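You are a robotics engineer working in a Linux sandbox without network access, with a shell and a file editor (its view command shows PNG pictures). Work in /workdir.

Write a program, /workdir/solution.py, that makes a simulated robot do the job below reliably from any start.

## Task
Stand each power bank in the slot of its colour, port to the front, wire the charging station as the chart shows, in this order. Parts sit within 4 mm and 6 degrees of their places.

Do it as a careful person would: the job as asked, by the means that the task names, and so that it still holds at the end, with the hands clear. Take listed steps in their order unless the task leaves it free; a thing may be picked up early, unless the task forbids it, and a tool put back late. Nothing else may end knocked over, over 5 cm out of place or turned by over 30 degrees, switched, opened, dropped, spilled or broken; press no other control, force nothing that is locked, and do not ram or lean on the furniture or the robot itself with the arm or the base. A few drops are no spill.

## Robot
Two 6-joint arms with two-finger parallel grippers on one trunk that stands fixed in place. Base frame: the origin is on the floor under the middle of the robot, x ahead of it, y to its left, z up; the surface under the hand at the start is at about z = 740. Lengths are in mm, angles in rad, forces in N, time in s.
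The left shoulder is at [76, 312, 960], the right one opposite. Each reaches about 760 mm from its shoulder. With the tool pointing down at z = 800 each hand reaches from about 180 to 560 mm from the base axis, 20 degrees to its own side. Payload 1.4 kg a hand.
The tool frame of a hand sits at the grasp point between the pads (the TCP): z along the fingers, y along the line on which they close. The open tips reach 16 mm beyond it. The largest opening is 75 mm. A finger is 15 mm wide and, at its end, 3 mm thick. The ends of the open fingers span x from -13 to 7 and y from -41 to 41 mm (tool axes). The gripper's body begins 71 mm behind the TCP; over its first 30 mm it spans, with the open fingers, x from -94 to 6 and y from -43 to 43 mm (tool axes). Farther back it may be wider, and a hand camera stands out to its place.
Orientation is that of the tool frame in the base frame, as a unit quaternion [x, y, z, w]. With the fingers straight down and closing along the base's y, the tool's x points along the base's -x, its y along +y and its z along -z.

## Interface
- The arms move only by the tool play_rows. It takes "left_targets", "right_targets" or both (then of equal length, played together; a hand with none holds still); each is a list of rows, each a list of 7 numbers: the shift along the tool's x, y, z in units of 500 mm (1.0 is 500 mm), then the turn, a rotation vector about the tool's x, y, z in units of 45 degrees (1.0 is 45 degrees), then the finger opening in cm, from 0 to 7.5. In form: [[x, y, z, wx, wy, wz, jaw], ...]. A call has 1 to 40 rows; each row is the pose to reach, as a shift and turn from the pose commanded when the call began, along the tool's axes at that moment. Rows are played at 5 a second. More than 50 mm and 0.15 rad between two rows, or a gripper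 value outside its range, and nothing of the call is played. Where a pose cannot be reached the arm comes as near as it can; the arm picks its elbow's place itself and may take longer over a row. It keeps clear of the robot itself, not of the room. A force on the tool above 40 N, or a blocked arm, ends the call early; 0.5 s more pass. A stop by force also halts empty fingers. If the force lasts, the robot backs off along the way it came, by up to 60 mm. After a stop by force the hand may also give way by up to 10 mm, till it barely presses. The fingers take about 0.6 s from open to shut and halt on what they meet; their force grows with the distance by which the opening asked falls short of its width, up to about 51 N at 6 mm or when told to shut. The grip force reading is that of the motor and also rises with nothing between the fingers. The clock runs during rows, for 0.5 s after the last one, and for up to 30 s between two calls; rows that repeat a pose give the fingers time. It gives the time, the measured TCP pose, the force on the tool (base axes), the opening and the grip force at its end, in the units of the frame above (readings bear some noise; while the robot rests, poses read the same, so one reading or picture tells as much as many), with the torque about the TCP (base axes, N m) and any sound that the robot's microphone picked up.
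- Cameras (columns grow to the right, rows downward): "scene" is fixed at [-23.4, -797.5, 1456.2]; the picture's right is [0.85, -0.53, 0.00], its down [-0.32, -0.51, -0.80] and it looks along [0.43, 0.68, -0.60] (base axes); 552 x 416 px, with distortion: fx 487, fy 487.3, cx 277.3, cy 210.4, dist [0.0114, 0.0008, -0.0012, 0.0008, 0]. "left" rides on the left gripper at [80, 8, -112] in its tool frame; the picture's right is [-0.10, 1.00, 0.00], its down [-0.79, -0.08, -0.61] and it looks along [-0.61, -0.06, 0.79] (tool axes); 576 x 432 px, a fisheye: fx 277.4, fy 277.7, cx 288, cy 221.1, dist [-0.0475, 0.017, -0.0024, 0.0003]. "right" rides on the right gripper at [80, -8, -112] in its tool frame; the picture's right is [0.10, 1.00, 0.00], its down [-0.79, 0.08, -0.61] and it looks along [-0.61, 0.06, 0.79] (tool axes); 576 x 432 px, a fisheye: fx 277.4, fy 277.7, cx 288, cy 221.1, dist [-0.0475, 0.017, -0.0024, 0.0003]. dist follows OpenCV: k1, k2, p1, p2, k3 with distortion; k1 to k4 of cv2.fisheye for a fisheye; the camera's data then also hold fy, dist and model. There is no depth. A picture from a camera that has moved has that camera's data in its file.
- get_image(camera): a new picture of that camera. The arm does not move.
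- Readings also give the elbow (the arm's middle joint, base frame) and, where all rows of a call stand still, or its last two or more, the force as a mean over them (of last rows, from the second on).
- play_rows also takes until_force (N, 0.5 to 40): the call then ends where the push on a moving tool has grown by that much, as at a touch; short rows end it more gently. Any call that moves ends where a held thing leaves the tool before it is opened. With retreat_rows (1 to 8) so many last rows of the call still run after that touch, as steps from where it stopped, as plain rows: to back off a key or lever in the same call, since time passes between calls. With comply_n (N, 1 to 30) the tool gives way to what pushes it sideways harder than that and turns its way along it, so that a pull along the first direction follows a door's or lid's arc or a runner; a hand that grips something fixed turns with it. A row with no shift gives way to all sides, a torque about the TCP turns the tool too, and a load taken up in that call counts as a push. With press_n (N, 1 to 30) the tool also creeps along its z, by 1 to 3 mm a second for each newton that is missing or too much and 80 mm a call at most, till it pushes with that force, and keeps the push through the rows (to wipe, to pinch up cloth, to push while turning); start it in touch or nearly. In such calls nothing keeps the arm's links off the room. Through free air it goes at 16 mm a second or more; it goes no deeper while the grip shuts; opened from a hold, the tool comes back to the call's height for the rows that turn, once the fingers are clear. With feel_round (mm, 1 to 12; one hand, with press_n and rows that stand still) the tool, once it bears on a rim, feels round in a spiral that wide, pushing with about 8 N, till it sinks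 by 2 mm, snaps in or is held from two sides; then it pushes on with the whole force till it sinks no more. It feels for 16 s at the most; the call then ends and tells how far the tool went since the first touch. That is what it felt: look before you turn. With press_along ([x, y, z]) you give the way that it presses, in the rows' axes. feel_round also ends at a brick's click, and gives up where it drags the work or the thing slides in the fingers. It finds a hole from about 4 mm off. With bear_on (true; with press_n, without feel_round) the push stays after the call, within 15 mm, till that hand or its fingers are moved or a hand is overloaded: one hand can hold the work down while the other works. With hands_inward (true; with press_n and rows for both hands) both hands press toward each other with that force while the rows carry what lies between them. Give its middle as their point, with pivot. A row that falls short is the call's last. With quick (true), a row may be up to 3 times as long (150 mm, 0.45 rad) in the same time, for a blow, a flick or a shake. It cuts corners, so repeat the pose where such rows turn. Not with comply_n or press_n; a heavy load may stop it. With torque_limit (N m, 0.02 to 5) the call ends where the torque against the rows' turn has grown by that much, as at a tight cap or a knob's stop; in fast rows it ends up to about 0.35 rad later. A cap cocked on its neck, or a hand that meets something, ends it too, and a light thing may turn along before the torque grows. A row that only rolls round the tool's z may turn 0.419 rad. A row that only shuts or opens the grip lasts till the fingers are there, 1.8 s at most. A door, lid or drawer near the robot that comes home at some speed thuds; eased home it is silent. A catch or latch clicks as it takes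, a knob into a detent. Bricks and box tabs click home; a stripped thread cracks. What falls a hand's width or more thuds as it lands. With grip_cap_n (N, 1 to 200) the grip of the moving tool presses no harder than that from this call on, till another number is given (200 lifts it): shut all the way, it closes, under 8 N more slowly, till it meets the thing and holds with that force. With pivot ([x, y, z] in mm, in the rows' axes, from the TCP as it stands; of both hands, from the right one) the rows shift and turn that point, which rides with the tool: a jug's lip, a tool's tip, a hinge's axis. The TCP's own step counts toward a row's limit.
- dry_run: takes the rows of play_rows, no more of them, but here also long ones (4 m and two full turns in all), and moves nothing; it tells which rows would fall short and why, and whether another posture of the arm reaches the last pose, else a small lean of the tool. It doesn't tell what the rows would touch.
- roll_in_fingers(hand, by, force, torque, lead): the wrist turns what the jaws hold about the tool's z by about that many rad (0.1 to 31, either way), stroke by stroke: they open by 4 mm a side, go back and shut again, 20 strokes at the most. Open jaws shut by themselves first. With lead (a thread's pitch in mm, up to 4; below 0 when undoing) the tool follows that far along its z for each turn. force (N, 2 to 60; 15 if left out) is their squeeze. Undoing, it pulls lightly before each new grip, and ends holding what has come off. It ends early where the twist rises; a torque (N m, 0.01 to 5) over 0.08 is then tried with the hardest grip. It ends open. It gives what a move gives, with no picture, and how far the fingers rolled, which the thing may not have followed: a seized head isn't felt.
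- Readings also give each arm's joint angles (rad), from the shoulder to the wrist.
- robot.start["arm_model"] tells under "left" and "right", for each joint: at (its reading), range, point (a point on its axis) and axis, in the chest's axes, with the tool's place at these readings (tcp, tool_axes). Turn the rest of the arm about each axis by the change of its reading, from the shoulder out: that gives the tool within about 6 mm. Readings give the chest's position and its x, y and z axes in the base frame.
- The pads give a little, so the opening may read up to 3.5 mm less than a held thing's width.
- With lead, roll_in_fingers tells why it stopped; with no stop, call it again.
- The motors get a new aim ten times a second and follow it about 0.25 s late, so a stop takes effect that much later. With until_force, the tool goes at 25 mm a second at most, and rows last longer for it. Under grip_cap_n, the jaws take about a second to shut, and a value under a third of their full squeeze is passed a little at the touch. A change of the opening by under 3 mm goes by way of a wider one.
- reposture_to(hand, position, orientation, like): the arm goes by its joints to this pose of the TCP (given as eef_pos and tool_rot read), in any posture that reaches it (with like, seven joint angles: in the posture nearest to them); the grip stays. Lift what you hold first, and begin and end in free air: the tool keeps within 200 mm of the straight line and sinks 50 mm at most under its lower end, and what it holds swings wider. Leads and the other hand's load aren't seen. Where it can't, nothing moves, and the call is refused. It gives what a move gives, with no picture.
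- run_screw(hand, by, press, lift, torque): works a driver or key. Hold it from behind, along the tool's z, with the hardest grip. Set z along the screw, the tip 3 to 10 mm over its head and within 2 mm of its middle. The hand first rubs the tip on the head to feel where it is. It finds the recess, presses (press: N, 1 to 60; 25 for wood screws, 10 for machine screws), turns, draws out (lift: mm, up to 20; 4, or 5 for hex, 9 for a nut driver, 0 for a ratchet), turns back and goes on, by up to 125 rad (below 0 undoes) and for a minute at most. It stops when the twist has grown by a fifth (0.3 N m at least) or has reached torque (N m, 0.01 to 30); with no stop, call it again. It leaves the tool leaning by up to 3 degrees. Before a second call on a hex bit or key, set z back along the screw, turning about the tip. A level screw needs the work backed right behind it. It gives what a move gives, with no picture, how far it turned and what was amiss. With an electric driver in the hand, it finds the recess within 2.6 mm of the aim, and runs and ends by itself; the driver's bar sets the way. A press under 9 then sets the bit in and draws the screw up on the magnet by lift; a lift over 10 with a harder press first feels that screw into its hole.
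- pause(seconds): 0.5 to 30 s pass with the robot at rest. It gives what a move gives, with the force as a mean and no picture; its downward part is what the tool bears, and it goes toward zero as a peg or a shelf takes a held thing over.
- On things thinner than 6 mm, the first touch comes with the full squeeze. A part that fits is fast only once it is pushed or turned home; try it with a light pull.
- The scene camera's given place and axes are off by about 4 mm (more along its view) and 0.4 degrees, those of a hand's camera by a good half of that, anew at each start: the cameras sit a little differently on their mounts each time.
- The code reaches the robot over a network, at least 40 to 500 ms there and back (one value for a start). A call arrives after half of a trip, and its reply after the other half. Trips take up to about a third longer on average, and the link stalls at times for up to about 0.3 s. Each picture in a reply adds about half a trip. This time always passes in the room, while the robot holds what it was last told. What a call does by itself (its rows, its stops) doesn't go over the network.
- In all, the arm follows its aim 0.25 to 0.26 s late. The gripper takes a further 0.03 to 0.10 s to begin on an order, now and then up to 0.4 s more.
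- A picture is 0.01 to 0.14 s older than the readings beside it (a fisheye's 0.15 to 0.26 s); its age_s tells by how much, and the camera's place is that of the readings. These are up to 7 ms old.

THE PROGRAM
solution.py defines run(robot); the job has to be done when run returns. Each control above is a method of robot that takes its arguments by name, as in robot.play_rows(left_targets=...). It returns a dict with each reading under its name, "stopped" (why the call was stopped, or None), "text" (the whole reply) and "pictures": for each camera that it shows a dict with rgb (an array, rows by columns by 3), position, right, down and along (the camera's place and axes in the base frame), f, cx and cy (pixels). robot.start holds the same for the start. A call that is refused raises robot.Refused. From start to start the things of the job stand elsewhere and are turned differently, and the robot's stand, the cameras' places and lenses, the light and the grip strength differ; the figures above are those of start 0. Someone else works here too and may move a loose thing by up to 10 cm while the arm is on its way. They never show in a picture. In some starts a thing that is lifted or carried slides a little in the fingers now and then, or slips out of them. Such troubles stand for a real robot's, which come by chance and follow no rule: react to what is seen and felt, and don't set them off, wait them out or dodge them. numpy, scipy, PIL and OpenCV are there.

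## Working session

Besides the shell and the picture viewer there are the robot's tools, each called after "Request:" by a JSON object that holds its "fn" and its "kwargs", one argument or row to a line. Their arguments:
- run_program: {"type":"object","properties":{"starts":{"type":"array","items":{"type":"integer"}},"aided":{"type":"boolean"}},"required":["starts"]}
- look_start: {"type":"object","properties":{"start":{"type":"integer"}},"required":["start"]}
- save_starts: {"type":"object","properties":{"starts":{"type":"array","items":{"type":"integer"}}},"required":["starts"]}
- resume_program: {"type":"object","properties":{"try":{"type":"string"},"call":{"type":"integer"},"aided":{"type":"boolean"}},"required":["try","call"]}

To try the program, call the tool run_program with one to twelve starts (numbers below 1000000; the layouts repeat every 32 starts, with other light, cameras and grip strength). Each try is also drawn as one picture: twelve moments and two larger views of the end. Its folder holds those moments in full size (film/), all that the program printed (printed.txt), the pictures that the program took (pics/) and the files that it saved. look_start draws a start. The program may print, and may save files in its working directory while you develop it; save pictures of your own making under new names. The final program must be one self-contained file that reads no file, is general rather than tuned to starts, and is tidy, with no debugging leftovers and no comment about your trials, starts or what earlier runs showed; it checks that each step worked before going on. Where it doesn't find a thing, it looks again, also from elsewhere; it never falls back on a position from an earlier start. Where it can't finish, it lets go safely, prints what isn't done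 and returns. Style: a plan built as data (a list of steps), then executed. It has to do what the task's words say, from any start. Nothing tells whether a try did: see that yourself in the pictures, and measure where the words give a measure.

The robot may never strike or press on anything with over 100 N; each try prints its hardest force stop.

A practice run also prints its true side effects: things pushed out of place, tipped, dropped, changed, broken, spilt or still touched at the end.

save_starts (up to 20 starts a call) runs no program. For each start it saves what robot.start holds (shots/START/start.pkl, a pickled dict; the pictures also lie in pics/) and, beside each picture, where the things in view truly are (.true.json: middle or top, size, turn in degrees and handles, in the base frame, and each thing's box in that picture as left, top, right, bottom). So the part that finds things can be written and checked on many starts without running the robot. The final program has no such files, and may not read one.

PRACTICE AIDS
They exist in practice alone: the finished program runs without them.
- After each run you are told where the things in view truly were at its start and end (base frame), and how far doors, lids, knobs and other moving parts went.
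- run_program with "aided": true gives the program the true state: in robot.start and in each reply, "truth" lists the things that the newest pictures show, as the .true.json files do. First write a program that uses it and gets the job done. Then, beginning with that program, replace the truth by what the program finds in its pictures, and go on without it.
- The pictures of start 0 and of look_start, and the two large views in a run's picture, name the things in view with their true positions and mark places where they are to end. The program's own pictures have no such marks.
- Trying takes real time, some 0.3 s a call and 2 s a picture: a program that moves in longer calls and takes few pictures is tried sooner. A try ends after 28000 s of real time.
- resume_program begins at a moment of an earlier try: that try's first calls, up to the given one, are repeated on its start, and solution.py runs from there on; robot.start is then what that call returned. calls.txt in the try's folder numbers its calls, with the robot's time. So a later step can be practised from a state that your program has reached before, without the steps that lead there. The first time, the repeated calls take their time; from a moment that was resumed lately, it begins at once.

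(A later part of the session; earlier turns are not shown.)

```bash
cd /workdir; cat src/60_sight.py src/70_ways.py
```

```text
# ---------------------------------------------------------------- finding things in a picture

PLAIN_PORT = 0.22
TABLE_COLOUR = np.array([200.0, 190, 150])
LEAST_INK = {"red": 0.15, "green": 0.08, "blue": 0.1, "yellow": 0.17}


def corners(box):
    """Points on the edges of a box."""
    return grid(*np.linspace(box[0], box[1], 3).T)


class View:
    """A picture, where its camera stood, and the colours in it, judged against the table's."""

    def __init__(self, picture, camera):
        self.picture, self.camera = picture, camera
        spots = self.pixels(grid(np.arange(260, 700, 15), np.arange(-560, 600, 15), [TABLE]))
        spots = spots[picture.shows(spots)]
        samples = picture.nearest(picture.rgb, spots) if len(spots) > 20 else TABLE_COLOUR[None]
        warmth = (samples[:, 0] - samples[:, 2]) / (samples.sum(1) + 30)
        usual = (warmth > np.percentile(warmth, 30)) | (len(samples) == 1)
        table = np.median(samples[usual], 0)
        inks = ink_maps(cv2.GaussianBlur(picture.rgb, (0, 0), 0.7) * (TABLE_COLOUR / np.maximum(table, 10)))
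        light = ink_maps(TABLE_COLOUR)[4] - inks[..., 4]
        self.masks = {ink: inks[..., INKS.index(ink)] > least for ink, least in LEAST_INK.items()}
        coloured = np.any(list(self.masks.values()), 0)
        self.masks["dark"] = (light < -0.2) & ~coloured
        self.masks["pale"] = (inks[..., 5] > -0.03) & (light > -0.1) & ~coloured
        self.masks["bare"] = (np.abs(inks[..., 5] + 0.088) < 0.045) & (light > -0.2) & ~coloured

    def pixels(self, points):
        return self.picture.project(apply(inv(self.camera), points))

    def on_level(self, pixels, height):
        """Where the rays through these pixels meet the level so high above the table."""
        rays = self.picture.rays(pixels) @ self.camera[:3, :3].T
        lengths = (TABLE + height - self.camera[2, 3]) / np.minimum(rays[:, 2], -1e-3)
        return self.camera[:3, 3] + rays * lengths[:, None]

    def outline_of(self, T, boxes, margin):
        """A mask of these boxes, grown by `margin` mm, in the frame T."""
        mask = np.zeros(self.picture.clear.shape, np.uint8)
        for box in boxes:
            points = apply(inv(self.camera) @ T, corners(box + [[-margin], [margin]]))
            points = points[points[:, 2] > 1]
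            if len(points) > 2:
                hull = cv2.convexHull(np.round(self.picture.project(points)).astype(np.int32))
                cv2.fillConvexPoly(mask, hull, 1)
        return mask > 0

    def rate(self, layer, probes, weights, places, unknown):
        """For each place (x, y, heading) on the table, the weighted sum of a layer at the probes."""
        cos, sin = np.cos(places[:, 2:]), np.sin(places[:, 2:])
        x, y, z = probes.T
        pixels = self.pixels(np.stack([places[:, :1] + cos * x - sin * y, places[:, 1:2] + sin * x + cos * y,
                                       0 * cos + z + TABLE], -1))
        return np.where(self.picture.shows(pixels), self.picture.nearest(layer, pixels), unknown) @ weights

    def fit(self, shape, T, covariance, reaches=(6, 4, 2, 2)):
        """Fits a shape that lies near the pose T; the fit's pose is in the base frame."""
        fit = fit_shape(self.picture, shape, inv(self.camera) @ T, covariance, reaches)
        fit.pose = self.camera @ fit.pose
        return fit


def soft(mask, blur):
    return cv2.GaussianBlur(mask.astype(np.float32), (0, 0), blur)


def place_pose(place, height=0.0):
    return pose((place[0], place[1], TABLE + height), rz(place[2]))


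def spot_station(view):
    """The likeliest pose of the station, by the colours of its parts."""
    probes = {ink: grid([10, 50, 90], [y - 14, y + 14], [25]) for ink, y in SLOTS.items()}
    layers = {ink: soft(ndimage.binary_dilation(view.masks[ink], iterations=3), 2) for ink in SLOTS}
    probes.update(pale=grid([10, 75], [-200, -130, -90, -30, 30, 90], [65]),
                  dark=grid([10, 50, 95], [-282, -242], [65]),
                  bare=grid([-25], [-260, -165, -60, 0, 60, 150, 250], [0]))
    layers.update({ink: soft(view.masks[ink], 2) for ink in ("pale", "dark", "bare")})
    best = np.array([500.0, 20, 0])
    for steps in (grid(np.arange(-130, 131, 10), np.arange(-260, 261, 10), np.arange(-16, 17, 4) * DEG),
                  grid(np.arange(-10, 11, 2), np.arange(-10, 11, 2), np.arange(-4, 4.1, 1) * DEG)):
        places = best + steps
        scores = sum(view.rate(layers[ink], points, np.ones(len(points)), places, 0.4)
                     for ink, points in probes.items())
        best = places[scores.argmax()]
    return place_pose(best)


def thick_spots(view, mask, height, least, most, spacing):
    """Places above the table where the mask is between `least` and `most` mm in radius."""
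    depth = cv2.distanceTransform((mask & (view.picture.clear > 0)).astype(np.uint8), cv2.DIST_L2, 5)
    depth = cv2.GaussianBlur(depth, (0, 0), 1.0)
    rows, columns = np.nonzero((depth == cv2.dilate(depth, np.ones((5, 5), np.uint8))) & (depth > 1.3))
    if not len(rows):
        return []
    points = view.on_level(np.c_[columns, rows], height)
    radii = depth[rows, columns] * np.linalg.norm(points - view.camera[:3, 3], axis=1) / view.picture.focal[0]
    spots = []
    for i in np.argsort(-radii):
        if least < radii[i] < most and all(np.linalg.norm(points[i] - p) > spacing for p in spots):
            spots.append(points[i])
    return spots


def spot_bank(view, bank, hidden):
    """The best fit of this bank anywhere in the view, or None."""
    mask = view.masks[bank.ink] & ~hidden
    layer = soft(mask, 1.0) + 0.5 * hidden * (1 - mask)
    inside = grid(np.linspace(-46, 46, 7), [-8, 8], [4, 28, 52])
    around = grid(np.arange(-15, 16, 5), np.arange(-15, 16, 5), np.arange(0, 180, 7.5) * DEG)
    fits = []
    for spot in thick_spots(view, mask, 30, 9, 45, 30)[:3]:
        best = np.r_[spot[:2], 0]
        for steps in (around * [2.5, 2.5, 1], grid(*[np.arange(-8, 9, 2)] * 2, np.arange(-8, 9, 2) * DEG)):
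            scores = view.rate(layer, inside, np.ones(len(inside)), best + steps, 0.5)
            best = (best + steps)[scores > scores.max() - 0.3].mean(0) if len(steps) < 1000 \
                else (best + steps)[scores.argmax()]
        fits.append(view.fit(bank.shape, place_pose(best, BANK[2] / 2), spread((10, 10, 2), (1, 1, 10)),
                             (10, 7, 4, 2, 2)))
    fits = [fit for fit in fits if fit.share > 0.55 and fit.found > 25]
    return max(fits, key=lambda fit: fit.found, default=None)


def spot_port(view, ink, T):
    """Looks for the port on the end of a bank that faces along the -x of T.

    Returns how plainly it shows (0 to 1) and its place across and up that end; None if that isn't in view.
    """
    eye = apply(inv(T), view.camera[:3, 3]) - BANK_PORT
    ys, zs = np.arange(-8.5, 8.6, 0.5), np.arange(-9, 17.1, 0.5)
    pixels = view.pixels(apply(T, BANK_PORT + grid([0], ys, zs))).reshape(len(ys), len(zs), 2)
    if -eye[0] < 0.3 * np.linalg.norm(eye) or np.linalg.norm(eye) > 330 or not view.picture.shows(pixels).all():
        return None
    strength = ink_maps(view.picture.colours(pixels))[..., INKS.index(ink)]
    usual = np.median(strength, axis=1, keepdims=True)
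    if np.median(usual) < LEAST_INK[ink]:
        return None
    lack = np.clip((usual - strength) / np.median(usual), -0.2, 1).astype(np.float32)
    patch = cv2.blur(lack, (7, 19), borderType=cv2.BORDER_CONSTANT)
    plain = patch - np.maximum(np.roll(patch, 10, 1), np.roll(patch, -10, 1)).clip(0)
    i, j = np.unravel_index(plain.argmax(), plain.shape)
    weights = np.clip(lack - 0.2, 0, 0.5) * (np.abs(zs - zs[j]) < 4.5) + 1e-9
    return plain[i, j], weights.sum(1) @ ys / weights.sum(), weights.sum(0) @ zs / weights.sum()


PLUG_PROBES = np.r_[np.c_[grid([-10, -5, 0, 5, 10], [-3, 0, 3], [5]), np.ones(15)],
                    np.c_[grid([-16, -20, -25, -30], [0], [4]), np.full(4, 2.0)],
                    np.c_[grid([19, 22, 25], [0], [4]), np.full(3, -2.0)],
                    np.c_[grid([-8, 8], [-14, 14], [4]), np.full(4, -1.0)],
                    np.c_[grid([-22], [-9, 9], [4]), np.full(2, -1.5)]]


def spot_plugs(view, ink, hidden):
    """All plugs of this ink that lie in the view, as (kind, fit), the best first."""
    mask = view.masks[ink] & ~hidden
    layer = soft(mask, 0.8)
    around = grid(np.arange(-8, 9, 2), np.arange(-8, 9, 2), np.arange(0, 360, 8) * DEG)
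    kinds = ["round"] if ink == "dark" else ["large", "small"]
    found = []
    for spot in thick_spots(view, mask, 5, 3.6, 13, 14)[:8]:
        places = around + np.r_[spot[:2], 0]
        scores = view.rate(layer, PLUG_PROBES[:, :3], PLUG_PROBES[:, 3], places, 0.3)
        if scores.max() < 13:
            continue
        T = place_pose(places[scores.argmax()], 5)
        rolls = [0] if ink == "dark" else [0, np.pi / 2]
        fits = [(kind, view.fit(plug_shape(kind, ink), T @ pose(axes=rx(roll)),
                                spread((4, 3, 3), (3, 6, 6)), (5, 3, 2, 2)))
                for kind in kinds for roll in rolls]
        kind, fit = max(fits, key=lambda pair: pair[1].share - 0.1 * abs(pair[1].pose[2, 1]))
        if fit.share > 0.55 and fit.found > 15:
            found.append((kind, fit))
    found.sort(key=lambda pair: -pair[1].share)
    return [(kind, fit) for i, (kind, fit) in enumerate(found)
            if all(np.linalg.norm(fit.pose[:3, 3] - other.pose[:3, 3]) > 10 for _, other in found[:i])]


# ---------------------------------------------------------------- keeping clear, and ways to grip

ROBOT_BODY = np.array([[(-200, -430, 500), (163, 430, 915)], [(-60, 230, 900), (125, 370, 1080)],
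                       [(-60, -370, 900), (125, -230, 1080)]], float)
HALF_TURN = pose(axes=rz(np.pi))


class Room:
    """Boxes that the hand keeps clear of: a list of (pose, boxes in that frame)."""

    def __init__(self, groups):
        self.groups = [(inv(T), boxes.mean(1), (boxes[:, 1] - boxes[:, 0]) / 2) for T, boxes in groups]

    def clearance(self, T, balls):
        points, least = apply(T, balls[:, :3]), np.inf
        for into, middles, halves in self.groups:
            beyond = np.abs(apply(into, points)[:, None] - middles) - halves
            distance = np.linalg.norm(np.maximum(beyond, 0), axis=2) + np.minimum(beyond.max(2), 0)
            least = min(least, (distance.min(1) - balls[:, 3]).min())
        return least


def over_table(T, balls):
    return (apply(T, balls[:, :3])[:, 2] - balls[:, 3]).min() - TABLE


def thing_balls(thing, T=np.eye(4)):
    """Points on a thing, in the frame that its pose T is given in."""
    points = np.concatenate([grid(*[np.linspace(a, b, 2 + int((b - a) / 15)) for a, b in box.T])
                             for box in thing.shape.boxes[:2]])
    return np.c_[apply(T, points), np.zeros(len(points))]


def raised(arm, q, height):
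    """A posture with the fingers so much higher, leant outward and drawn in as far as that needs."""
    T, out = lifted(arm.tool_at(q), height), rz(q[0])
    for lean, inward in sorted(grid(np.arange(0, 61, 10), np.arange(-40, 201, 20)),
                               key=lambda pair: pair[0] + abs(pair[1])):
        found = arm.joints_for(pose(T[:3, 3] - inward * out[:, 0], out @ ry(-lean * DEG) @ out.T @ T[:3, :3]))
        if found is not None:
            return found
    return q


def swing(postures):
    """Joint angles from one posture to the next, gentle at the end."""
    path = []
    for a, b in zip(postures, postures[1:]):
        count = int(max(np.linalg.norm((b - a) * LEVERS) / 40, np.abs(b - a).max() / 0.12)) + 1
        path.extend(np.linspace(a, b, count + 1)[1:])
    before = path[-2] if len(path) > 1 else postures[0]
    return path[:-1] + [before + (path[-1] - before) * part for part in (0.6, 0.9, 1.0)]


def viewpoint(target, yaw, lean, distance):
    """A pose of the tool from which its camera has a free view of the target."""
    axes = tool_axes(yaw, lean)
    return pose(target - axes @ (EYE + distance * np.array([-0.3, 0, 0.954])), axes)


def upright(thing, T=None):
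    """A frame on the thing with x along it and z as near to up as may be, and its size in that frame."""
    turns = [(thing.pose if T is None else T) @ pose(axes=rx(k * np.pi / 2)) for k in range(4)]
    k = int(np.argmax([one[2, 2] for one in turns]))
    return turns[k], thing.size[[0, 2, 1]] if k % 2 else thing.size


def levelled(thing, T, eye):
    """A pose seen from `eye`, moved along the line of sight to rest on the table if it nearly does."""
    frame, size = upright(thing, T)
    above, ray = frame[2, 3] - TABLE - size[2] / 2, frame[:3, 3] - eye
    if frame[2, 2] < np.cos(9 * DEG) or above > 4:
        return T
    return pose(frame[:3, 3] - ray * above / ray[2], rz(heading(frame))) @ inv(frame) @ T


def squared(hold):
    """How a thing lies in the hand once the pads have shut on it, if it lay at `hold` before."""
    k = 1 + np.abs(hold[1, 1:3]).argmax()
    turn = Rotation.align_vectors([[0, np.sign(hold[1, k]), 0]], [hold[:3, k]])[0].as_matrix()
    return pose(hold[:3, 3] * [1, 0, 1], turn @ hold[:3, :3])


@dataclass
class Grip:
    """A way to take a thing: the tool's pose in the thing's upright frame, and the opening beforehand."""
    tool: np.ndarray
    opening: float
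    cost: float


def plug_grips(size):
    grips = []
    for back, skew, lean, roll, gap in grid([0, 1], [0, -15, 15, -30, 30], [33, 28, 40, 20, 0, -20, -35, 46],
                                            [0, -8, 8, -15, 15, -22, 22], [14, 8]):
        axes = rx(roll * DEG) @ tool_axes((180 * back + skew) * DEG, lean * DEG)
        opening = gap + size[1] + size[0] * abs(np.sin(skew * DEG)) * 0.7
        low = 6 * abs(np.sin(lean * DEG)) + (size[1] / 2 + 3) * abs(np.sin(roll * DEG))
        tip = np.array([0.0, 0.0, low - size[2] / 2])
        cost = abs(skew) / 8 + (roll / 10) ** 2 + abs(lean - 33) / 20 + (14 - gap) / 4
        grips.append(Grip(pose(tip - axes @ FINGERTIP, axes), opening, cost))
    return sorted(grips, key=lambda grip: grip.cost)


def bank_grips(size):
    grips = []
    for back, lean, along, gap in grid([0, 1], [15, 0, 30, -15, 42], [0, -15, 15, -30, 30], [24, 16, 10]):
        axes = tool_axes(back * np.pi, lean * DEG)
        tip = np.array([along, 0.0, size[2] / 2 - 20])
        cost = abs(lean - 15) / 20 + (along / 15) ** 2 + (24 - gap) / 8
        grips.append(Grip(pose(tip - axes @ FINGERTIP, axes), size[1] + gap, cost))
    return sorted(grips, key=lambda grip: grip.cost)
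```

```bash
cd /workdir; cat src/80_job.py src/99_plan.py
```

```text
# ---------------------------------------------------------------- looking and moving about

PARKED = {"left": np.array([25, -12, 95, 72, 0, 0]) * DEG, "right": np.array([-25, -12, 95, 72, 0, 0]) * DEG}
FIRST_VIEWS = [(30, 40, -15, 25, 350), (20, 150, -60, 25, 330), (20, 260, 0, 10, 320)]   # x, y, yaw, lean, range
SEARCH_SPOTS = np.r_[grid([-120], [-480, -300, -120, 60, 240, 420]), grid([50, 230], [-480, 420]),
                     [(230, 250), (150, -330), (150, 0)]]
CELL = 4.0


class Workplace:
    """The two arms, the station, and what is known of the loose things."""

    def __init__(self, robot):
        self.robot, self.bearings = robot, Bearings()
        self.arms = {hand: Arm(robot, hand, self.bearings) for hand in SHOULDERS}
        self.banks = {ink: Thing("bank", ink) for ink in SLOTS}
        self.leads = {ink: [Thing("large", ink), Thing("small", ink)] for ink in LEAST_INK}
        self.leads["dark"] = [Thing("round", "dark"), Thing("round", "dark")]
        self.cells = np.stack(np.meshgrid(*[np.arange(*span, CELL) for span in TABLE_TOP.T], [0], indexing="ij"),
                              -1)[:, :, 0]
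        self.bare = np.zeros(self.cells.shape[:2], bool)        # where the table was last seen empty
        self.last_places = {}
        self.station_known = False
        self.active = None

    @property
    def station(self):
        return self.bearings.station

    def things(self):
        return list(self.banks.values()) + [plug for lead in self.leads.values() for plug in lead]

    def partner(self, plug):
        return next(other for other in self.leads[plug.ink] if other is not plug)

    def standing(self, *ignored):
        """The things that stand in the way: banks, and plugs that are in their ports."""
        held = [arm.held for arm in self.arms.values()]
        return [thing for thing in self.things() if thing.pose is not None and (thing.is_bank or thing.placed)
                and thing not in ignored and thing not in held]

    def room(self, *ignored):
        groups = [(np.eye(4), ROBOT_BODY)]
        if self.station_known:
            groups.append((self.station, np.r_[STATION.boxes, CHART, WALL]))
        return Room(groups + [(thing.pose, thing.shape.boxes[:3]) for thing in self.standing(*ignored)])

    def is_bare(self, points):
        cells = np.round((apply(inv(self.station), points)[:, :2] - TABLE_TOP[0]) / CELL).astype(int)
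        return ((cells >= 0) & (cells < self.bare.shape)).all() and self.bare[cells[:, 0], cells[:, 1]].all()

    # ---- moving

    def balls(self, arm, opening=None):
        opening = max(arm.jaw, arm.opening) if opening is None else opening
        if arm.held is None:
            return hand_balls(opening)
        return np.r_[hand_balls(arm.opening), thing_balls(arm.held, arm.hold)]

    def use(self, arm):
        """Gets the other arm out of the way."""
        if self.active not in (None, arm):
            self.move(self.active, PARKED[self.active.hand], rest=0)
        self.active = arm

    def move(self, arm, q, jaw=None, rest=3, height=0):
        """Takes the arm through free air to these joint angles, by the lowest clear way above `height`."""
        room, balls, start = self.room(), self.balls(arm, max(arm.jaw, jaw or 0)), arm.joints

        def gap(posture):
            T = arm.tool_at(posture)
            return min(room.clearance(T, balls), over_table(T, balls))

        def tip(posture):
            return apply(arm.tool_at(posture), FINGERTIP)

        ends = [(tip(end), gap(end) - 3) for end in (start, q)]

        def shortfall(posture):
            wanted = min(25, *[least + 0.12 * np.linalg.norm(tip(posture) - place) for place, least in ends])
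            return wanted - gap(posture)

        def climb(posture, level):
            rise = TABLE + level - tip(posture)[2]
            return [posture] + [raised(arm, posture, part) for part in np.arange(rise, 5, -90)[::-1]]

        best, least = None, np.inf
        for level in [height] + [level for level in (70, 100, 140, 190, 260, 330) if level > height]:
            path = swing(climb(start, level) + climb(q, level)[::-1])
            worst = max(shortfall(posture) for posture in path)
            if worst < least:
                best, least = path, worst
            if worst <= 0:
                break
        if least > 18:
            raise Trouble(f"no clear way for the {arm.hand} arm")
        arm.follow(best, rest, jaw)

    def go(self, arm, T, **options):
        q = arm.reach(T)
        self.use(arm)
        self.move(arm, q, **options)

    # ---- looking

    def look(self, arm):
        """Takes a picture, and takes fresh bearings from the station if it shows."""
        picture = Picture(self.robot.get_image(camera=arm.hand)["pictures"][arm.hand])
        if arm.mount is None:
            self.find_fingers(arm, picture)
        for part in hand_parts(arm.opening):
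            picture.cover(apply(inv(arm.mount), part), 1)
        view = View(picture, arm.camera)
        if not self.station_known:
            station = spot_station(view)
            self.bearings.state[[0, 1, 3]] = *station[:2, 3], heading(station)
        self.sight_station(arm, view)
        view.camera = arm.camera
        points = apply(self.station, self.cells)
        pixels = view.pixels(points)
        seen = picture.shows(pixels) & (np.linalg.norm(points - view.camera[:3, 3], axis=-1) < 450)
        self.bare[seen] = picture.nearest(ndimage.binary_erosion(view.masks["bare"]), pixels[seen])
        return view

    def find_fingers(self, arm, picture):
        """Finds how the camera really sits on the hand."""
        given, shape = inv(picture.camera) @ arm.read_pose, finger_shape(arm.opening)
        fit = fit_shape(picture, shape, best_swing(picture, shape, given, 12), spread(2.5, 0.3),
                        (6, 4, 3, 2, 2), given)
        if fit.share < 0.7:
            raise Trouble(f"the {arm.hand} fingers don't show well")
        arm.mount = inv(fit.pose)

    def sight_station(self, arm, view):
        hidden = np.zeros(view.picture.clear.shape, bool)
        for thing in self.standing():
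            hidden |= view.outline_of(thing.pose, thing.shape.boxes, 2)
        if arm.held is not None:
            hidden |= view.outline_of(arm.tool @ arm.hold, arm.held.shape.boxes, 2)
        picture, before = view.picture.without(hidden), self.station
        expected, doubt = inv(arm.camera) @ before, self.bearings.doubt(arm)
        unsure = np.sqrt(np.trace(doubt[:3, :3])) > 6
        for rough in (True,) if unsure else (False, True):
            seen = best_swing(picture, STATION, expected, 35 if unsure else 15, (-4, -2, 0, 2, 4)) \
                if rough else expected
            fit = fit_shape(picture, STATION, seen, 9 * doubt + spread(2, 0.5),
                            (10, 8, 6, 4, 3, 2, 2) if unsure else (6, 4, 2, 2), expected)
            if fit.share > 0.55 and fit.found > (90 if unsure else 40):
                self.bearings.correct(arm, fit)
                self.station_known = True
                for thing in self.things():
                    if thing.pose is not None:
                        thing.pose = self.station @ inv(before) @ thing.pose
                return True
        return False

    def survey(self):
        """Shows both cameras the station from several sides, and notes the things that they see."""
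        for arm in self.arms.values():
            arm.take_aim(PARKED[arm.hand])
        for hand, side in (("right", -1), ("left", 1)):
            for x, y, yaw, lean, distance in FIRST_VIEWS:
                station = self.station if self.station_known else pose((480, 0, TABLE))
                try:
                    self.go(self.arms[hand], viewpoint(apply(station, (x, side * y, 0)), side * yaw * DEG,
                                                       lean * DEG, distance), jaw=WIDE_OPEN)
                    view = self.look(self.arms[hand])
                except Trouble:
                    continue
                for things in [[bank] for bank in self.banks.values()] + list(self.leads.values()):
                    self.spot(view, things, farthest=480)
        if not self.station_known or any(arm.mount is None for arm in self.arms.values()):
            raise Trouble("the station wasn't found")

    def look_at(self, point, distance=230, turn=0, ignored=()):
        """Brings the nearer camera to where it sees this point well, and takes a picture."""
        room, balls = self.room(), hand_balls(WIDE_OPEN)
        blocking = self.room(*ignored)
        ways = sorted(grid([0, 60, 120], [10, 25, 40], [0, -30, 30, -60, 60]),
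                      key=lambda way: way[0] / 3 + way[1] + abs(way[2] - turn))
        for arm in self.nearest_arms(point):
            bearing = np.arctan2(*(point - SHOULDERS[arm.hand])[1::-1]) / 2
            for farther, lean, yaw in ways:
                T = viewpoint(point, bearing + yaw * DEG, lean * DEG, distance + farther)
                ray = np.c_[np.linspace(point, apply(T, EYE), 16)[1:], np.zeros(15)]
                if arm.joints_for(T, 2 * DEG) is not None and over_table(T, balls) > 40 \
                        and room.clearance(T, balls) > 20 and blocking.clearance(np.eye(4), ray) > 3:
                    self.go(arm, T, jaw=WIDE_OPEN)
                    return self.look(arm)
        return None

    def nearest_arms(self, point):
        return sorted(self.arms.values(), key=lambda arm: np.linalg.norm(point - SHOULDERS[arm.hand])
                      - 90 * (arm is self.active))

    def hidden(self, view, wanted):
        """The part of a picture that is off the table, or that the station or other things fill."""
        hidden = view.outline_of(self.station, np.r_[STATION.boxes, GAPS, CHART], 2)
        for thing in self.standing(*wanted):
            hidden |= view.outline_of(thing.pose, thing.shape.boxes[:3], 2)
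        return hidden

    def spot(self, view, things, farthest=np.inf):
        """Looks for a bank, or for the loose plugs of a lead, in a view. Returns those that it saw.

        With `farthest`, only a sighting that is nearer than that and than the last one counts.
        """
        hidden = self.hidden(view, things)
        if things[0].is_bank:
            sightings = [("bank", fit) for fit in [spot_bank(view, things[0], hidden)] if fit is not None]
        else:
            sightings = spot_plugs(view, things[0].ink, hidden)
        seen = []
        for kind, fit in sightings:
            distance, place = apart(fit.pose, view.camera), apply(inv(self.station), fit.pose[:3, 3])
            alike = [thing for thing in things if thing.kind == kind and thing not in seen]
            if not alike or (np.abs(place[:2] - TABLE_TOP.mean(0)) > np.ptp(TABLE_TOP, axis=0) / 2 + 10).any():
                continue
            thing = min(alike, key=lambda one: 25 if one.pose is None else apart(one.pose, fit.pose))
            if distance < farthest and (farthest == np.inf or thing.pose is None or distance < thing.range):
                thing.pose, thing.range = self.facing(view, thing, fit.pose), distance
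                seen.append(thing)
        return seen

    def facing(self, view, thing, T):
        """Levels a fitted pose, and turns a bank's round if the port is at its other end."""
        T = levelled(thing, T, view.camera[:3, 3])
        if not thing.is_bank:
            return T
        ahead = self.station if thing.pose is None else thing.pose
        both = sorted([T, T @ HALF_TURN], key=lambda one: -one[:3, 0] @ ahead[:3, 0])
        for one in both:
            port = spot_port(view, thing.ink, one)
            if port is not None:
                return one if port[0] > PLAIN_PORT else one @ HALF_TURN
        return both[0]

    def find(self, things, turn=0):
        """Looks closely at a bank, or at a lead's loose plugs; searches the table if they aren't there."""
        known = [thing.pose[:3, 3] for thing in things if thing.pose is not None]
        near = [thing.pose[:3, 3] - 90 * self.station[:3, 0] for thing in self.leads[things[0].ink]
                if thing.placed and not things[0].is_bank]
        origin = (known + near + [self.last_places.get(things[0].ink, self.station[:3, 3])])[0]
        spots = sorted(apply(self.station, np.c_[SEARCH_SPOTS, np.zeros(len(SEARCH_SPOTS))]),
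                       key=lambda spot: np.linalg.norm(spot - origin))
        looks = [(place, 230, turn) for place in known[:1]] + [(place, 300, turn) for place in known[:1] + near]
        looks = [(place, distance, yaw + 40 * (i == 1)) for i, (place, distance, yaw) in enumerate(looks)]
        looks += [(spot, 300, yaw) for yaw in (turn, -50) for spot in spots]
        for place, distance, yaw in looks:
            view = self.look_at(place, distance, yaw, things)
            seen = [] if view is None else self.spot(view, things)
            if seen and seen[0].range > 330:
                view = self.look_at(seen[0].pose[:3, 3], 230, turn, things)
                seen = seen if view is None else self.spot(view, things)
            if seen:
                return seen
        raise Trouble(f"the {things[0]} wasn't found")


# ---------------------------------------------------------------- the job

@dataclass
class Step:
    """Stand a bank in its slot, or, given ports, plug a lead into them (the large plug's port first)."""
    ink: str
    ports: tuple = ()

    def things(self, worker):
        return worker.leads[self.ink] if self.ports else [worker.banks[self.ink]]

    def is_done(self, worker):
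        return all(thing.placed for thing in self.things(worker))

    def advance(self, worker):
        if self.ports:
            worker.connect(self.ink, self.ports)
        else:
            worker.stand(self.ink)


PLAN = [Step("blue"), Step("red"), Step("green"),
        Step("dark", ("hub IN", "supply")),
        Step("yellow", ("hub DOCK", "dock")),
        Step("blue", ("hub 3", "blue bank")),
        Step("green", ("hub 2", "green bank")),
        Step("red", ("hub 1", "red bank"))]
TRIES = 3


def carry_out(worker, step):
    failures = 0
    while not step.is_done(worker) and failures < TRIES:
        try:
            step.advance(worker)
        except Trouble as trouble:
            print(f"Trying again: {trouble}.")
            failures += 1
            worker.recover()


def run(robot):
    worker = Worker(robot)
    worker.survey()
    for step in PLAN:
        carry_out(worker, step)
    for arm in worker.arms.values():
        worker.move(arm, PARKED[arm.hand])
    for thing in worker.things():
        if not thing.placed:
            print(f"Not done: the {thing} is not in its place.")
```

```bash
cd /workdir; cat src/90_skills.py
```

```text
# ---------------------------------------------------------------- handling the things

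HOVER = 45.0
PLUG_PLAY = {"large": (1.0, 0.85), "small": (1.0, 0.8), "round": (0.65, 0.65)}      # in the port: across, up


class Worker(Workplace):
    """Takes things up, sets them down, stands banks in their slots and pushes plugs into ports."""

    def __init__(self, robot):
        super().__init__(robot)
        self.ports = {}                 # the plug in each port

    # ---- where things belong

    def slot(self, bank):
        return self.station @ pose((BANK[0] / 2 + 0.3, SLOTS[bank.ink], SLOT_FLOOR + BANK[2] / 2))

    def mouth(self, port):
        """A frame in the mouth of a port, with x pointing into it."""
        if port in HUB_PORTS or port in OTHER_PORTS:
            y = HUB_PORTS[port][1] if port in HUB_PORTS else OTHER_PORTS[port]
            return self.station @ pose((0, y, PORT_HEIGHT))
        return self.banks[port.split()[0]].pose @ pose(BANK_PORT)

    def seat(self, plug, port):
        return self.mouth(port) @ pose((-plug.size[0] / 2, 0, 0))

    def can_place(self, arm, thing, hold, home):
        """The tool's pose with the thing at `home` (a plug: either way up), if the hand can be there."""
        for T in (home, home @ pose(axes=rx(np.pi)))[:1 if thing.is_bank else 2]:
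            tool = T @ inv(hold)
            start = lifted(tool, 45) if thing.is_bank else shifted(tool, -45 * T[:3, 0])
            lean = np.arctan2(tool[:3, 2] @ home[:3, 0], -tool[2, 2]) / DEG
            if abs(tool[2, 1]) < 0.1 and (-20 < lean < 45 if thing.is_bank else 24 < lean < 47) \
                    and all(arm.joints_for(one, 2 * DEG) is not None for one in (tool, start)):
                return tool
        return None

    # ---- taking up

    def choose_grip(self, thing, home):
        """The best (cost, arm, grip) for a thing; those that can take it straight home come first."""
        frame, size = upright(thing)
        room, best = self.room(thing), (np.inf, None, None)
        for rank, arm in enumerate(self.nearest_arms((frame[:3, 3] + home[:3, 3]) / 2)):
            for grip in (bank_grips if thing.is_bank else plug_grips)(size):
                cost = grip.cost + 0.5 * rank
                if cost >= best[0]:
                    break
                tool = frame @ grip.tool
                if arm.joints_for(tool, 1.5 * DEG) is None:
                    continue
                if self.can_place(arm, thing, squared(inv(tool) @ thing.pose), home) is None:
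                    cost += 6
                if cost >= best[0] or arm.joints_for(self.hover(tool)) is None:
                    continue
                balls = hand_balls(grip.opening)
                gap = min(room.clearance(tool, balls), room.clearance(self.hover(tool), balls))
                cost += max(0, 8 - gap) / 2
                if gap > 2 and over_table(tool, balls[balls[:, 3] > 0]) > 8 and cost < best[0]:
                    best = cost, arm, grip
        return best

    @staticmethod
    def hover(tool):
        return shifted(tool, HOVER * unit(UP - tool[:3, 2]))

    def take(self, thing, home):
        """Picks up a thing that has just been seen. Returns the arm that holds it."""
        for _ in range(4):
            _, arm, grip = self.choose_grip(thing, home)
            if arm is None:
                raise Trouble(f"no way to grip the {thing}")
            before = upright(thing)[0]
            self.go(arm, self.hover(before @ grip.tool), jaw=grip.opening)
            if not self.see_again(self.look(arm), thing):
                raise Trouble(f"the {thing} is gone")
            frame = upright(thing)[0]
            change = offset(before, frame)
            if np.linalg.norm(change[:3]) < 10 and np.linalg.norm(change[3:]) < 12 * DEG \
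                    and arm.joints_for(frame @ grip.tool) is not None:
                break
        else:
            raise Trouble(f"the {thing} doesn't keep its place")
        self.close_on(arm, thing, frame @ grip.tool, grip.opening)
        return arm

    def see_again(self, view, thing):
        """Finds a thing anew from close by."""
        into = adjoint(inv(thing.pose) @ upright(thing)[0])
        doubt = spread((5, 5, 1), (1, 1, 5)) if thing.is_bank else spread((4, 4, 1), (2, 3, 5))
        fit = view.fit(thing.shape, thing.pose, into @ doubt @ into.T, (10, 7, 4, 2, 2)[not thing.is_bank:])
        if fit.share > 0.7 and fit.found > 12:
            thing.pose = self.facing(view, thing, fit.pose)
            return True
        return thing in self.spot(view, [thing])

    def close_on(self, arm, thing, tool, opening):
        """Goes down round a thing, shuts the fingers, and lifts it a little."""
        way = unit(tool[:3, 3] - self.hover(tool)[:3, 3])
        size = upright(thing)[1]
        spare = (opening - size[1]) / 2
        goal = tool
        for _ in range(3):
            arm.stroke(goal, way, 30, 0 if thing.is_bank else 2.5)
            miss = apply(inv(upright(thing)[0]), apply(arm.tool, FINGERTIP)) \
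                - apply(inv(upright(thing)[0]), apply(tool, FINGERTIP))
            if abs(miss[0]) < (8 if thing.is_bank else 4) and abs(miss[1]) < spare - 1 and miss[2] < 3.5:
                break
        else:
            arm.slide(self.hover(tool), free=False)
            raise Trouble(f"the fingers don't get round the {thing}")
        arm.grip(0, 1)
        hold = squared(inv(arm.tool) @ thing.pose)
        if not -3.5 < arm.opening - size[1] < 1.5:
            arm.grip(opening, 1)
            arm.slide(self.hover(tool), free=False)
            raise Trouble(f"the fingers didn't shut on the {thing}")
        arm.held, arm.hold, thing.placed = thing, hold, False
        arm.slide(lifted(arm.tool, 12) if thing.is_bank else self.hover(tool), 8, free=False, rest=0)

    def see_held(self, arm, view):
        """Measures how the thing lies in the fingers."""
        thing = arm.held
        if arm.opening < thing.size.min() - 4:
            raise Trouble(f"the {thing} slipped out")
        across = np.abs(arm.hold[1, :3]).round()
        for slack in (1, 3):
            doubt = spread(np.where(across, 0.3, slack * np.array([3, 1, 1])), np.where(across, 3 * slack, 0.4))
            fit = view.fit(thing.shape, arm.tool @ arm.hold, doubt, (4 * slack, 3, 2, 2))
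            if fit.share > 0.65 and fit.found > 7:
                arm.hold = inv(arm.tool) @ fit.pose
                return True
        return False

    # ---- setting down

    def resting_place(self, arm, home):
        """The tool's pose for setting the held thing down where it can be gripped better."""
        thing, room, balls = arm.held, self.room(), self.balls(arm)
        anchor = None if thing.is_bank or not self.partner(thing).placed else self.partner(thing).pose
        ideal = apply(inv(self.station), home[:3, 3]) * [0, 1, 0] + [-90, 0, 0]
        if anchor is not None:
            ideal[1] = (2 * ideal[1] + apply(inv(self.station), anchor[:3, 3])[1]) / 3
        half = thing.size / 2 + ((10, 14, 0) if thing.is_bank else (10, 10, 0))
        footprint = grid(np.arange(-half[0], half[0] + 1, 4), np.arange(-half[1], half[1] + 1, 4), [0])
        flat = abs(arm.hold[1, 1]) > 0.7
        hold = arm.hold if thing.is_bank or arm.hold[2, 2] < 0 or not flat else arm.hold @ pose(axes=rx(np.pi))
        places = grid(np.arange(-170, -49, 20), np.arange(-420, 481, 30), np.arange(-120, 121, 10))
        costs = np.linalg.norm(places[:, :2] - ideal[:2], axis=1) / 4 + np.abs(places[:, 2])
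        fallback = None
        for x, y, yaw in places[np.argsort(costs)]:
            T = self.station @ pose((x, y, thing.size[2] / 2), rz(yaw * DEG))
            if anchor is not None and apart(T @ pose((-40, 0, 0)), anchor @ pose((-40, 0, 0))) > 0.7 * CABLE:
                continue
            tool = T @ inv(hold)
            if not flat:
                tools = [lifted(T, 12) @ pose(axes=rx(roll * DEG)) @ inv(hold) for roll in (-40, 40, -140, 140)]
                tool = min(tools, key=lambda one: one[2, 2])
            tool = lifted(tool, max(0.0, -over_table(tool, balls)))
            if arm.joints_for(tool, 2 * DEG) is None or arm.joints_for(self.hover(tool)) is None \
                    or room.clearance(tool, balls) < 12:
                continue
            fallback = tool if fallback is None and not thing.is_bank else fallback
            if self.is_bare(apply(T, footprint)):
                return tool
        if fallback is None:
            raise Trouble(f"no room to set the {thing} down")
        return fallback

    def carry(self, arm, tool):
        """Takes the held thing to a pose; a lead with a loose end goes high, so that this hangs free."""
        thing = arm.held
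        loose = not thing.is_bank and not self.partner(thing).placed
        self.go(arm, tool, height=330 if loose and apart(tool, arm.tool) > 170 else 0)

    def set_down(self, arm, tool):
        thing = arm.held
        self.carry(arm, lifted(tool, 12 if thing.is_bank else 25))
        arm.slide(lifted(tool, -2), 4, free=False)
        self.release(arm, self.hover(tool))

    def release(self, arm, away):
        """Lets go where the hand is, and withdraws."""
        thing = arm.held
        thing.pose = arm.tool @ arm.hold
        arm.play([arm.joints], 1)
        arm.held = None
        arm.grip(arm.opening + 13, 1)
        arm.slide(away, 7, free=False, rest=3)

    def fetch(self, things, homes):
        """Gets one of these things into a hand, held so that it can go home. Returns the arm."""
        for turn in range(5):
            seen = self.find(things, (0, 30, -30)[turn % 3])
            thing = min(seen, key=lambda one: self.choose_grip(one, homes(one))[0] + things.index(one))
            arm = self.take(thing, homes(thing))
            if self.can_place(arm, thing, arm.hold, homes(thing)) is not None:
                return arm
            self.set_down(arm, self.resting_place(arm, homes(thing)))
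        raise Trouble(f"no good grip on the {things[0]}")

    # ---- banks

    def stand(self, ink):
        """Stands the bank of this colour in its slot."""
        bank = self.banks[ink]
        arm = self.fetch([bank], self.slot)
        self.carry(arm, self.slot(bank) @ pose((-4, 0, 40)) @ inv(arm.hold))
        self.see_held(arm, self.look(arm))

        def place():
            return apply(inv(self.slot(bank)), apply(arm.tool, arm.hold[:3, 3]))

        for across in (0, 0, 1.5, -1.5, 0, 3, -3, 1, -1):
            arm.stroke(self.slot(bank) @ pose((-4, across, 23)) @ inv(arm.hold), -UP, 16, 13)
            if place()[2] < 17:
                break
        else:
            raise Trouble(f"the {bank} doesn't go into its slot")
        for back in (3, 5, 7):
            arm.slide(self.slot(bank) @ pose((back, 0, 10)) @ inv(arm.hold), 3, free=False, rest=0)
            arm.slide(self.slot(bank) @ pose((back - 2, 0, -4)) @ inv(arm.hold), 3, free=False)
            if place()[2] < 3:
                break
        self.release(arm, lifted(arm.tool, 45))
        if not self.see_standing(self.look(arm), bank):
            raise Trouble(f"the {bank} doesn't stand right")

    def see_standing(self, view, bank):
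        """Checks that a bank is in its slot with the port to the front, and measures where exactly."""
        fit = view.fit(slotted_bank_shape(bank.ink), self.slot(bank), spread((1.5, 1.2, 1.5), (1, 1, 1)))
        miss = offset(self.slot(bank), fit.pose)
        bank.placed = fit.share > 0.55 and np.abs(miss[:3]).max() < 3.5 and np.abs(miss[3:]).max() < 4 * DEG \
            and port_shows(view, fit.pose) is not False
        if bank.placed:
            bank.pose = self.slot(bank) @ pose((miss[0], miss[1], 0), rz(miss[5]))
        return bank.placed

    # ---- leads

    def connect(self, ink, ports):
        """Plugs in one more end of a lead. `ports` has a port for each of its plugs."""
        lead = self.leads[ink]

        def port_for(plug):
            free = [port for port in ports if port not in self.ports]
            return free[0] if plug.kind == "round" else ports[lead.index(plug)]

        arm = self.fetch([plug for plug in lead if not plug.placed], lambda plug: self.seat(plug, port_for(plug)))
        plug = arm.held
        port = port_for(plug)
        self.push_in(arm, port)
        self.release(arm, shifted(lifted(arm.tool, 32), -16 * self.station[:3, 0]))
        self.ports[port] = plug
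        if not self.see_seated(self.look(arm), port):
            raise Trouble(f"the {plug} isn't home")

    def push_in(self, arm, port):
        """Feels for the port with light touches, and pushes the held plug home."""
        plug = arm.held
        tip = PLUGS[plug.kind][1][0]

        def tool_at(depth, across=0.0, up=0.0):
            tool = self.can_place(arm, plug, arm.hold, self.seat(plug, port))
            if tool is None:
                raise Trouble(f"the {plug} has turned in the fingers")
            return shifted(tool, self.mouth(port)[:3, :3] @ [depth - tip, across, up])

        def place():
            return apply(inv(self.mouth(port)), apply(arm.tool @ arm.hold, [plug.size[0] / 2 + tip, 0, 0]))

        self.carry(arm, lifted(tool_at(-40), 10))
        arm.slide(tool_at(-22), 6, rest=3)
        spots = grid(np.arange(-4, 4.1, 0.25), np.arange(-5, 5.1, 0.25))
        nearness = np.exp(-0.5 * ((spots[:, None] - spots) ** 2).sum(2) / 0.9 ** 2)
        for _ in range(3):
            view = self.look(arm)
            if port.endswith("bank"):
                self.see_standing(view, self.banks[port.split()[0]])
            self.see_held(arm, view)
            chance = (1 + ((spots / [0.8, 1.2]) ** 2).sum(1) / 4) ** -3.0
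            drift = np.zeros(2)
            for _ in range(8):
                aim = spots[(nearness @ chance).argmax()]
                way = self.mouth(port)[:3, 0]
                arm.stroke(tool_at(0, *(aim - drift)), way, 18, 6)
                depth, *touch = place()
                if self.drive_home(arm, port, depth, place):
                    return
                drift += 0.3 * (touch - aim)
                chance *= 1 - 0.85 * np.exp(-(((spots - touch) / PLUG_PLAY[plug.kind]) ** 2).sum(1) ** 2)
            arm.slide(tool_at(-22), 5, rest=3, free=False)
        raise Trouble(f"the {plug} doesn't find its port")

    def drive_home(self, arm, port, depth, place):
        mouth = self.mouth(port)
        if "snap" in str(arm.reply.get("heard")):
            return True
        for force in (20, 26):
            if depth < -9:
                return False
            if arm.shove(force * mouth[:3, 0], mouth[:3, 3]):
                return True
            if place()[0] < 2.5:
                return False
        return False

    def see_seated(self, view, port):
        """Checks that the plug is fully home in this port."""
        plug = self.ports[port]
        seat = self.seat(plug, port)
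        fit = view.fit(plug_shape(plug.kind, plug.ink), seat, spread((3, 0.7, 0.5), (1, 1, 1)), (5, 3, 2, 2))
        plug.placed = fit.share > 0.5 and offset(seat, fit.pose)[0] > -2.5
        plug.pose = seat
        if not plug.placed:
            del self.ports[port]
        return plug.placed

    # ---- after trouble

    def recover(self):
        """Leaves the hands empty and clear of the table."""
        for arm in self.arms.values():
            thing = arm.held
            if thing is not None and arm.opening > thing.size.min() - 4:
                arm.slide(shifted(lifted(arm.tool, 35 * thing.is_bank), -25 * self.station[:3, 0] * (not thing.is_bank)), free=False)
                self.set_down(arm, self.resting_place(arm, arm.tool))
            elif thing is not None:
                thing.pose = arm.tool @ arm.hold
                thing.pose[2, 3] = TABLE + thing.size[2] / 2
                arm.held = None
```

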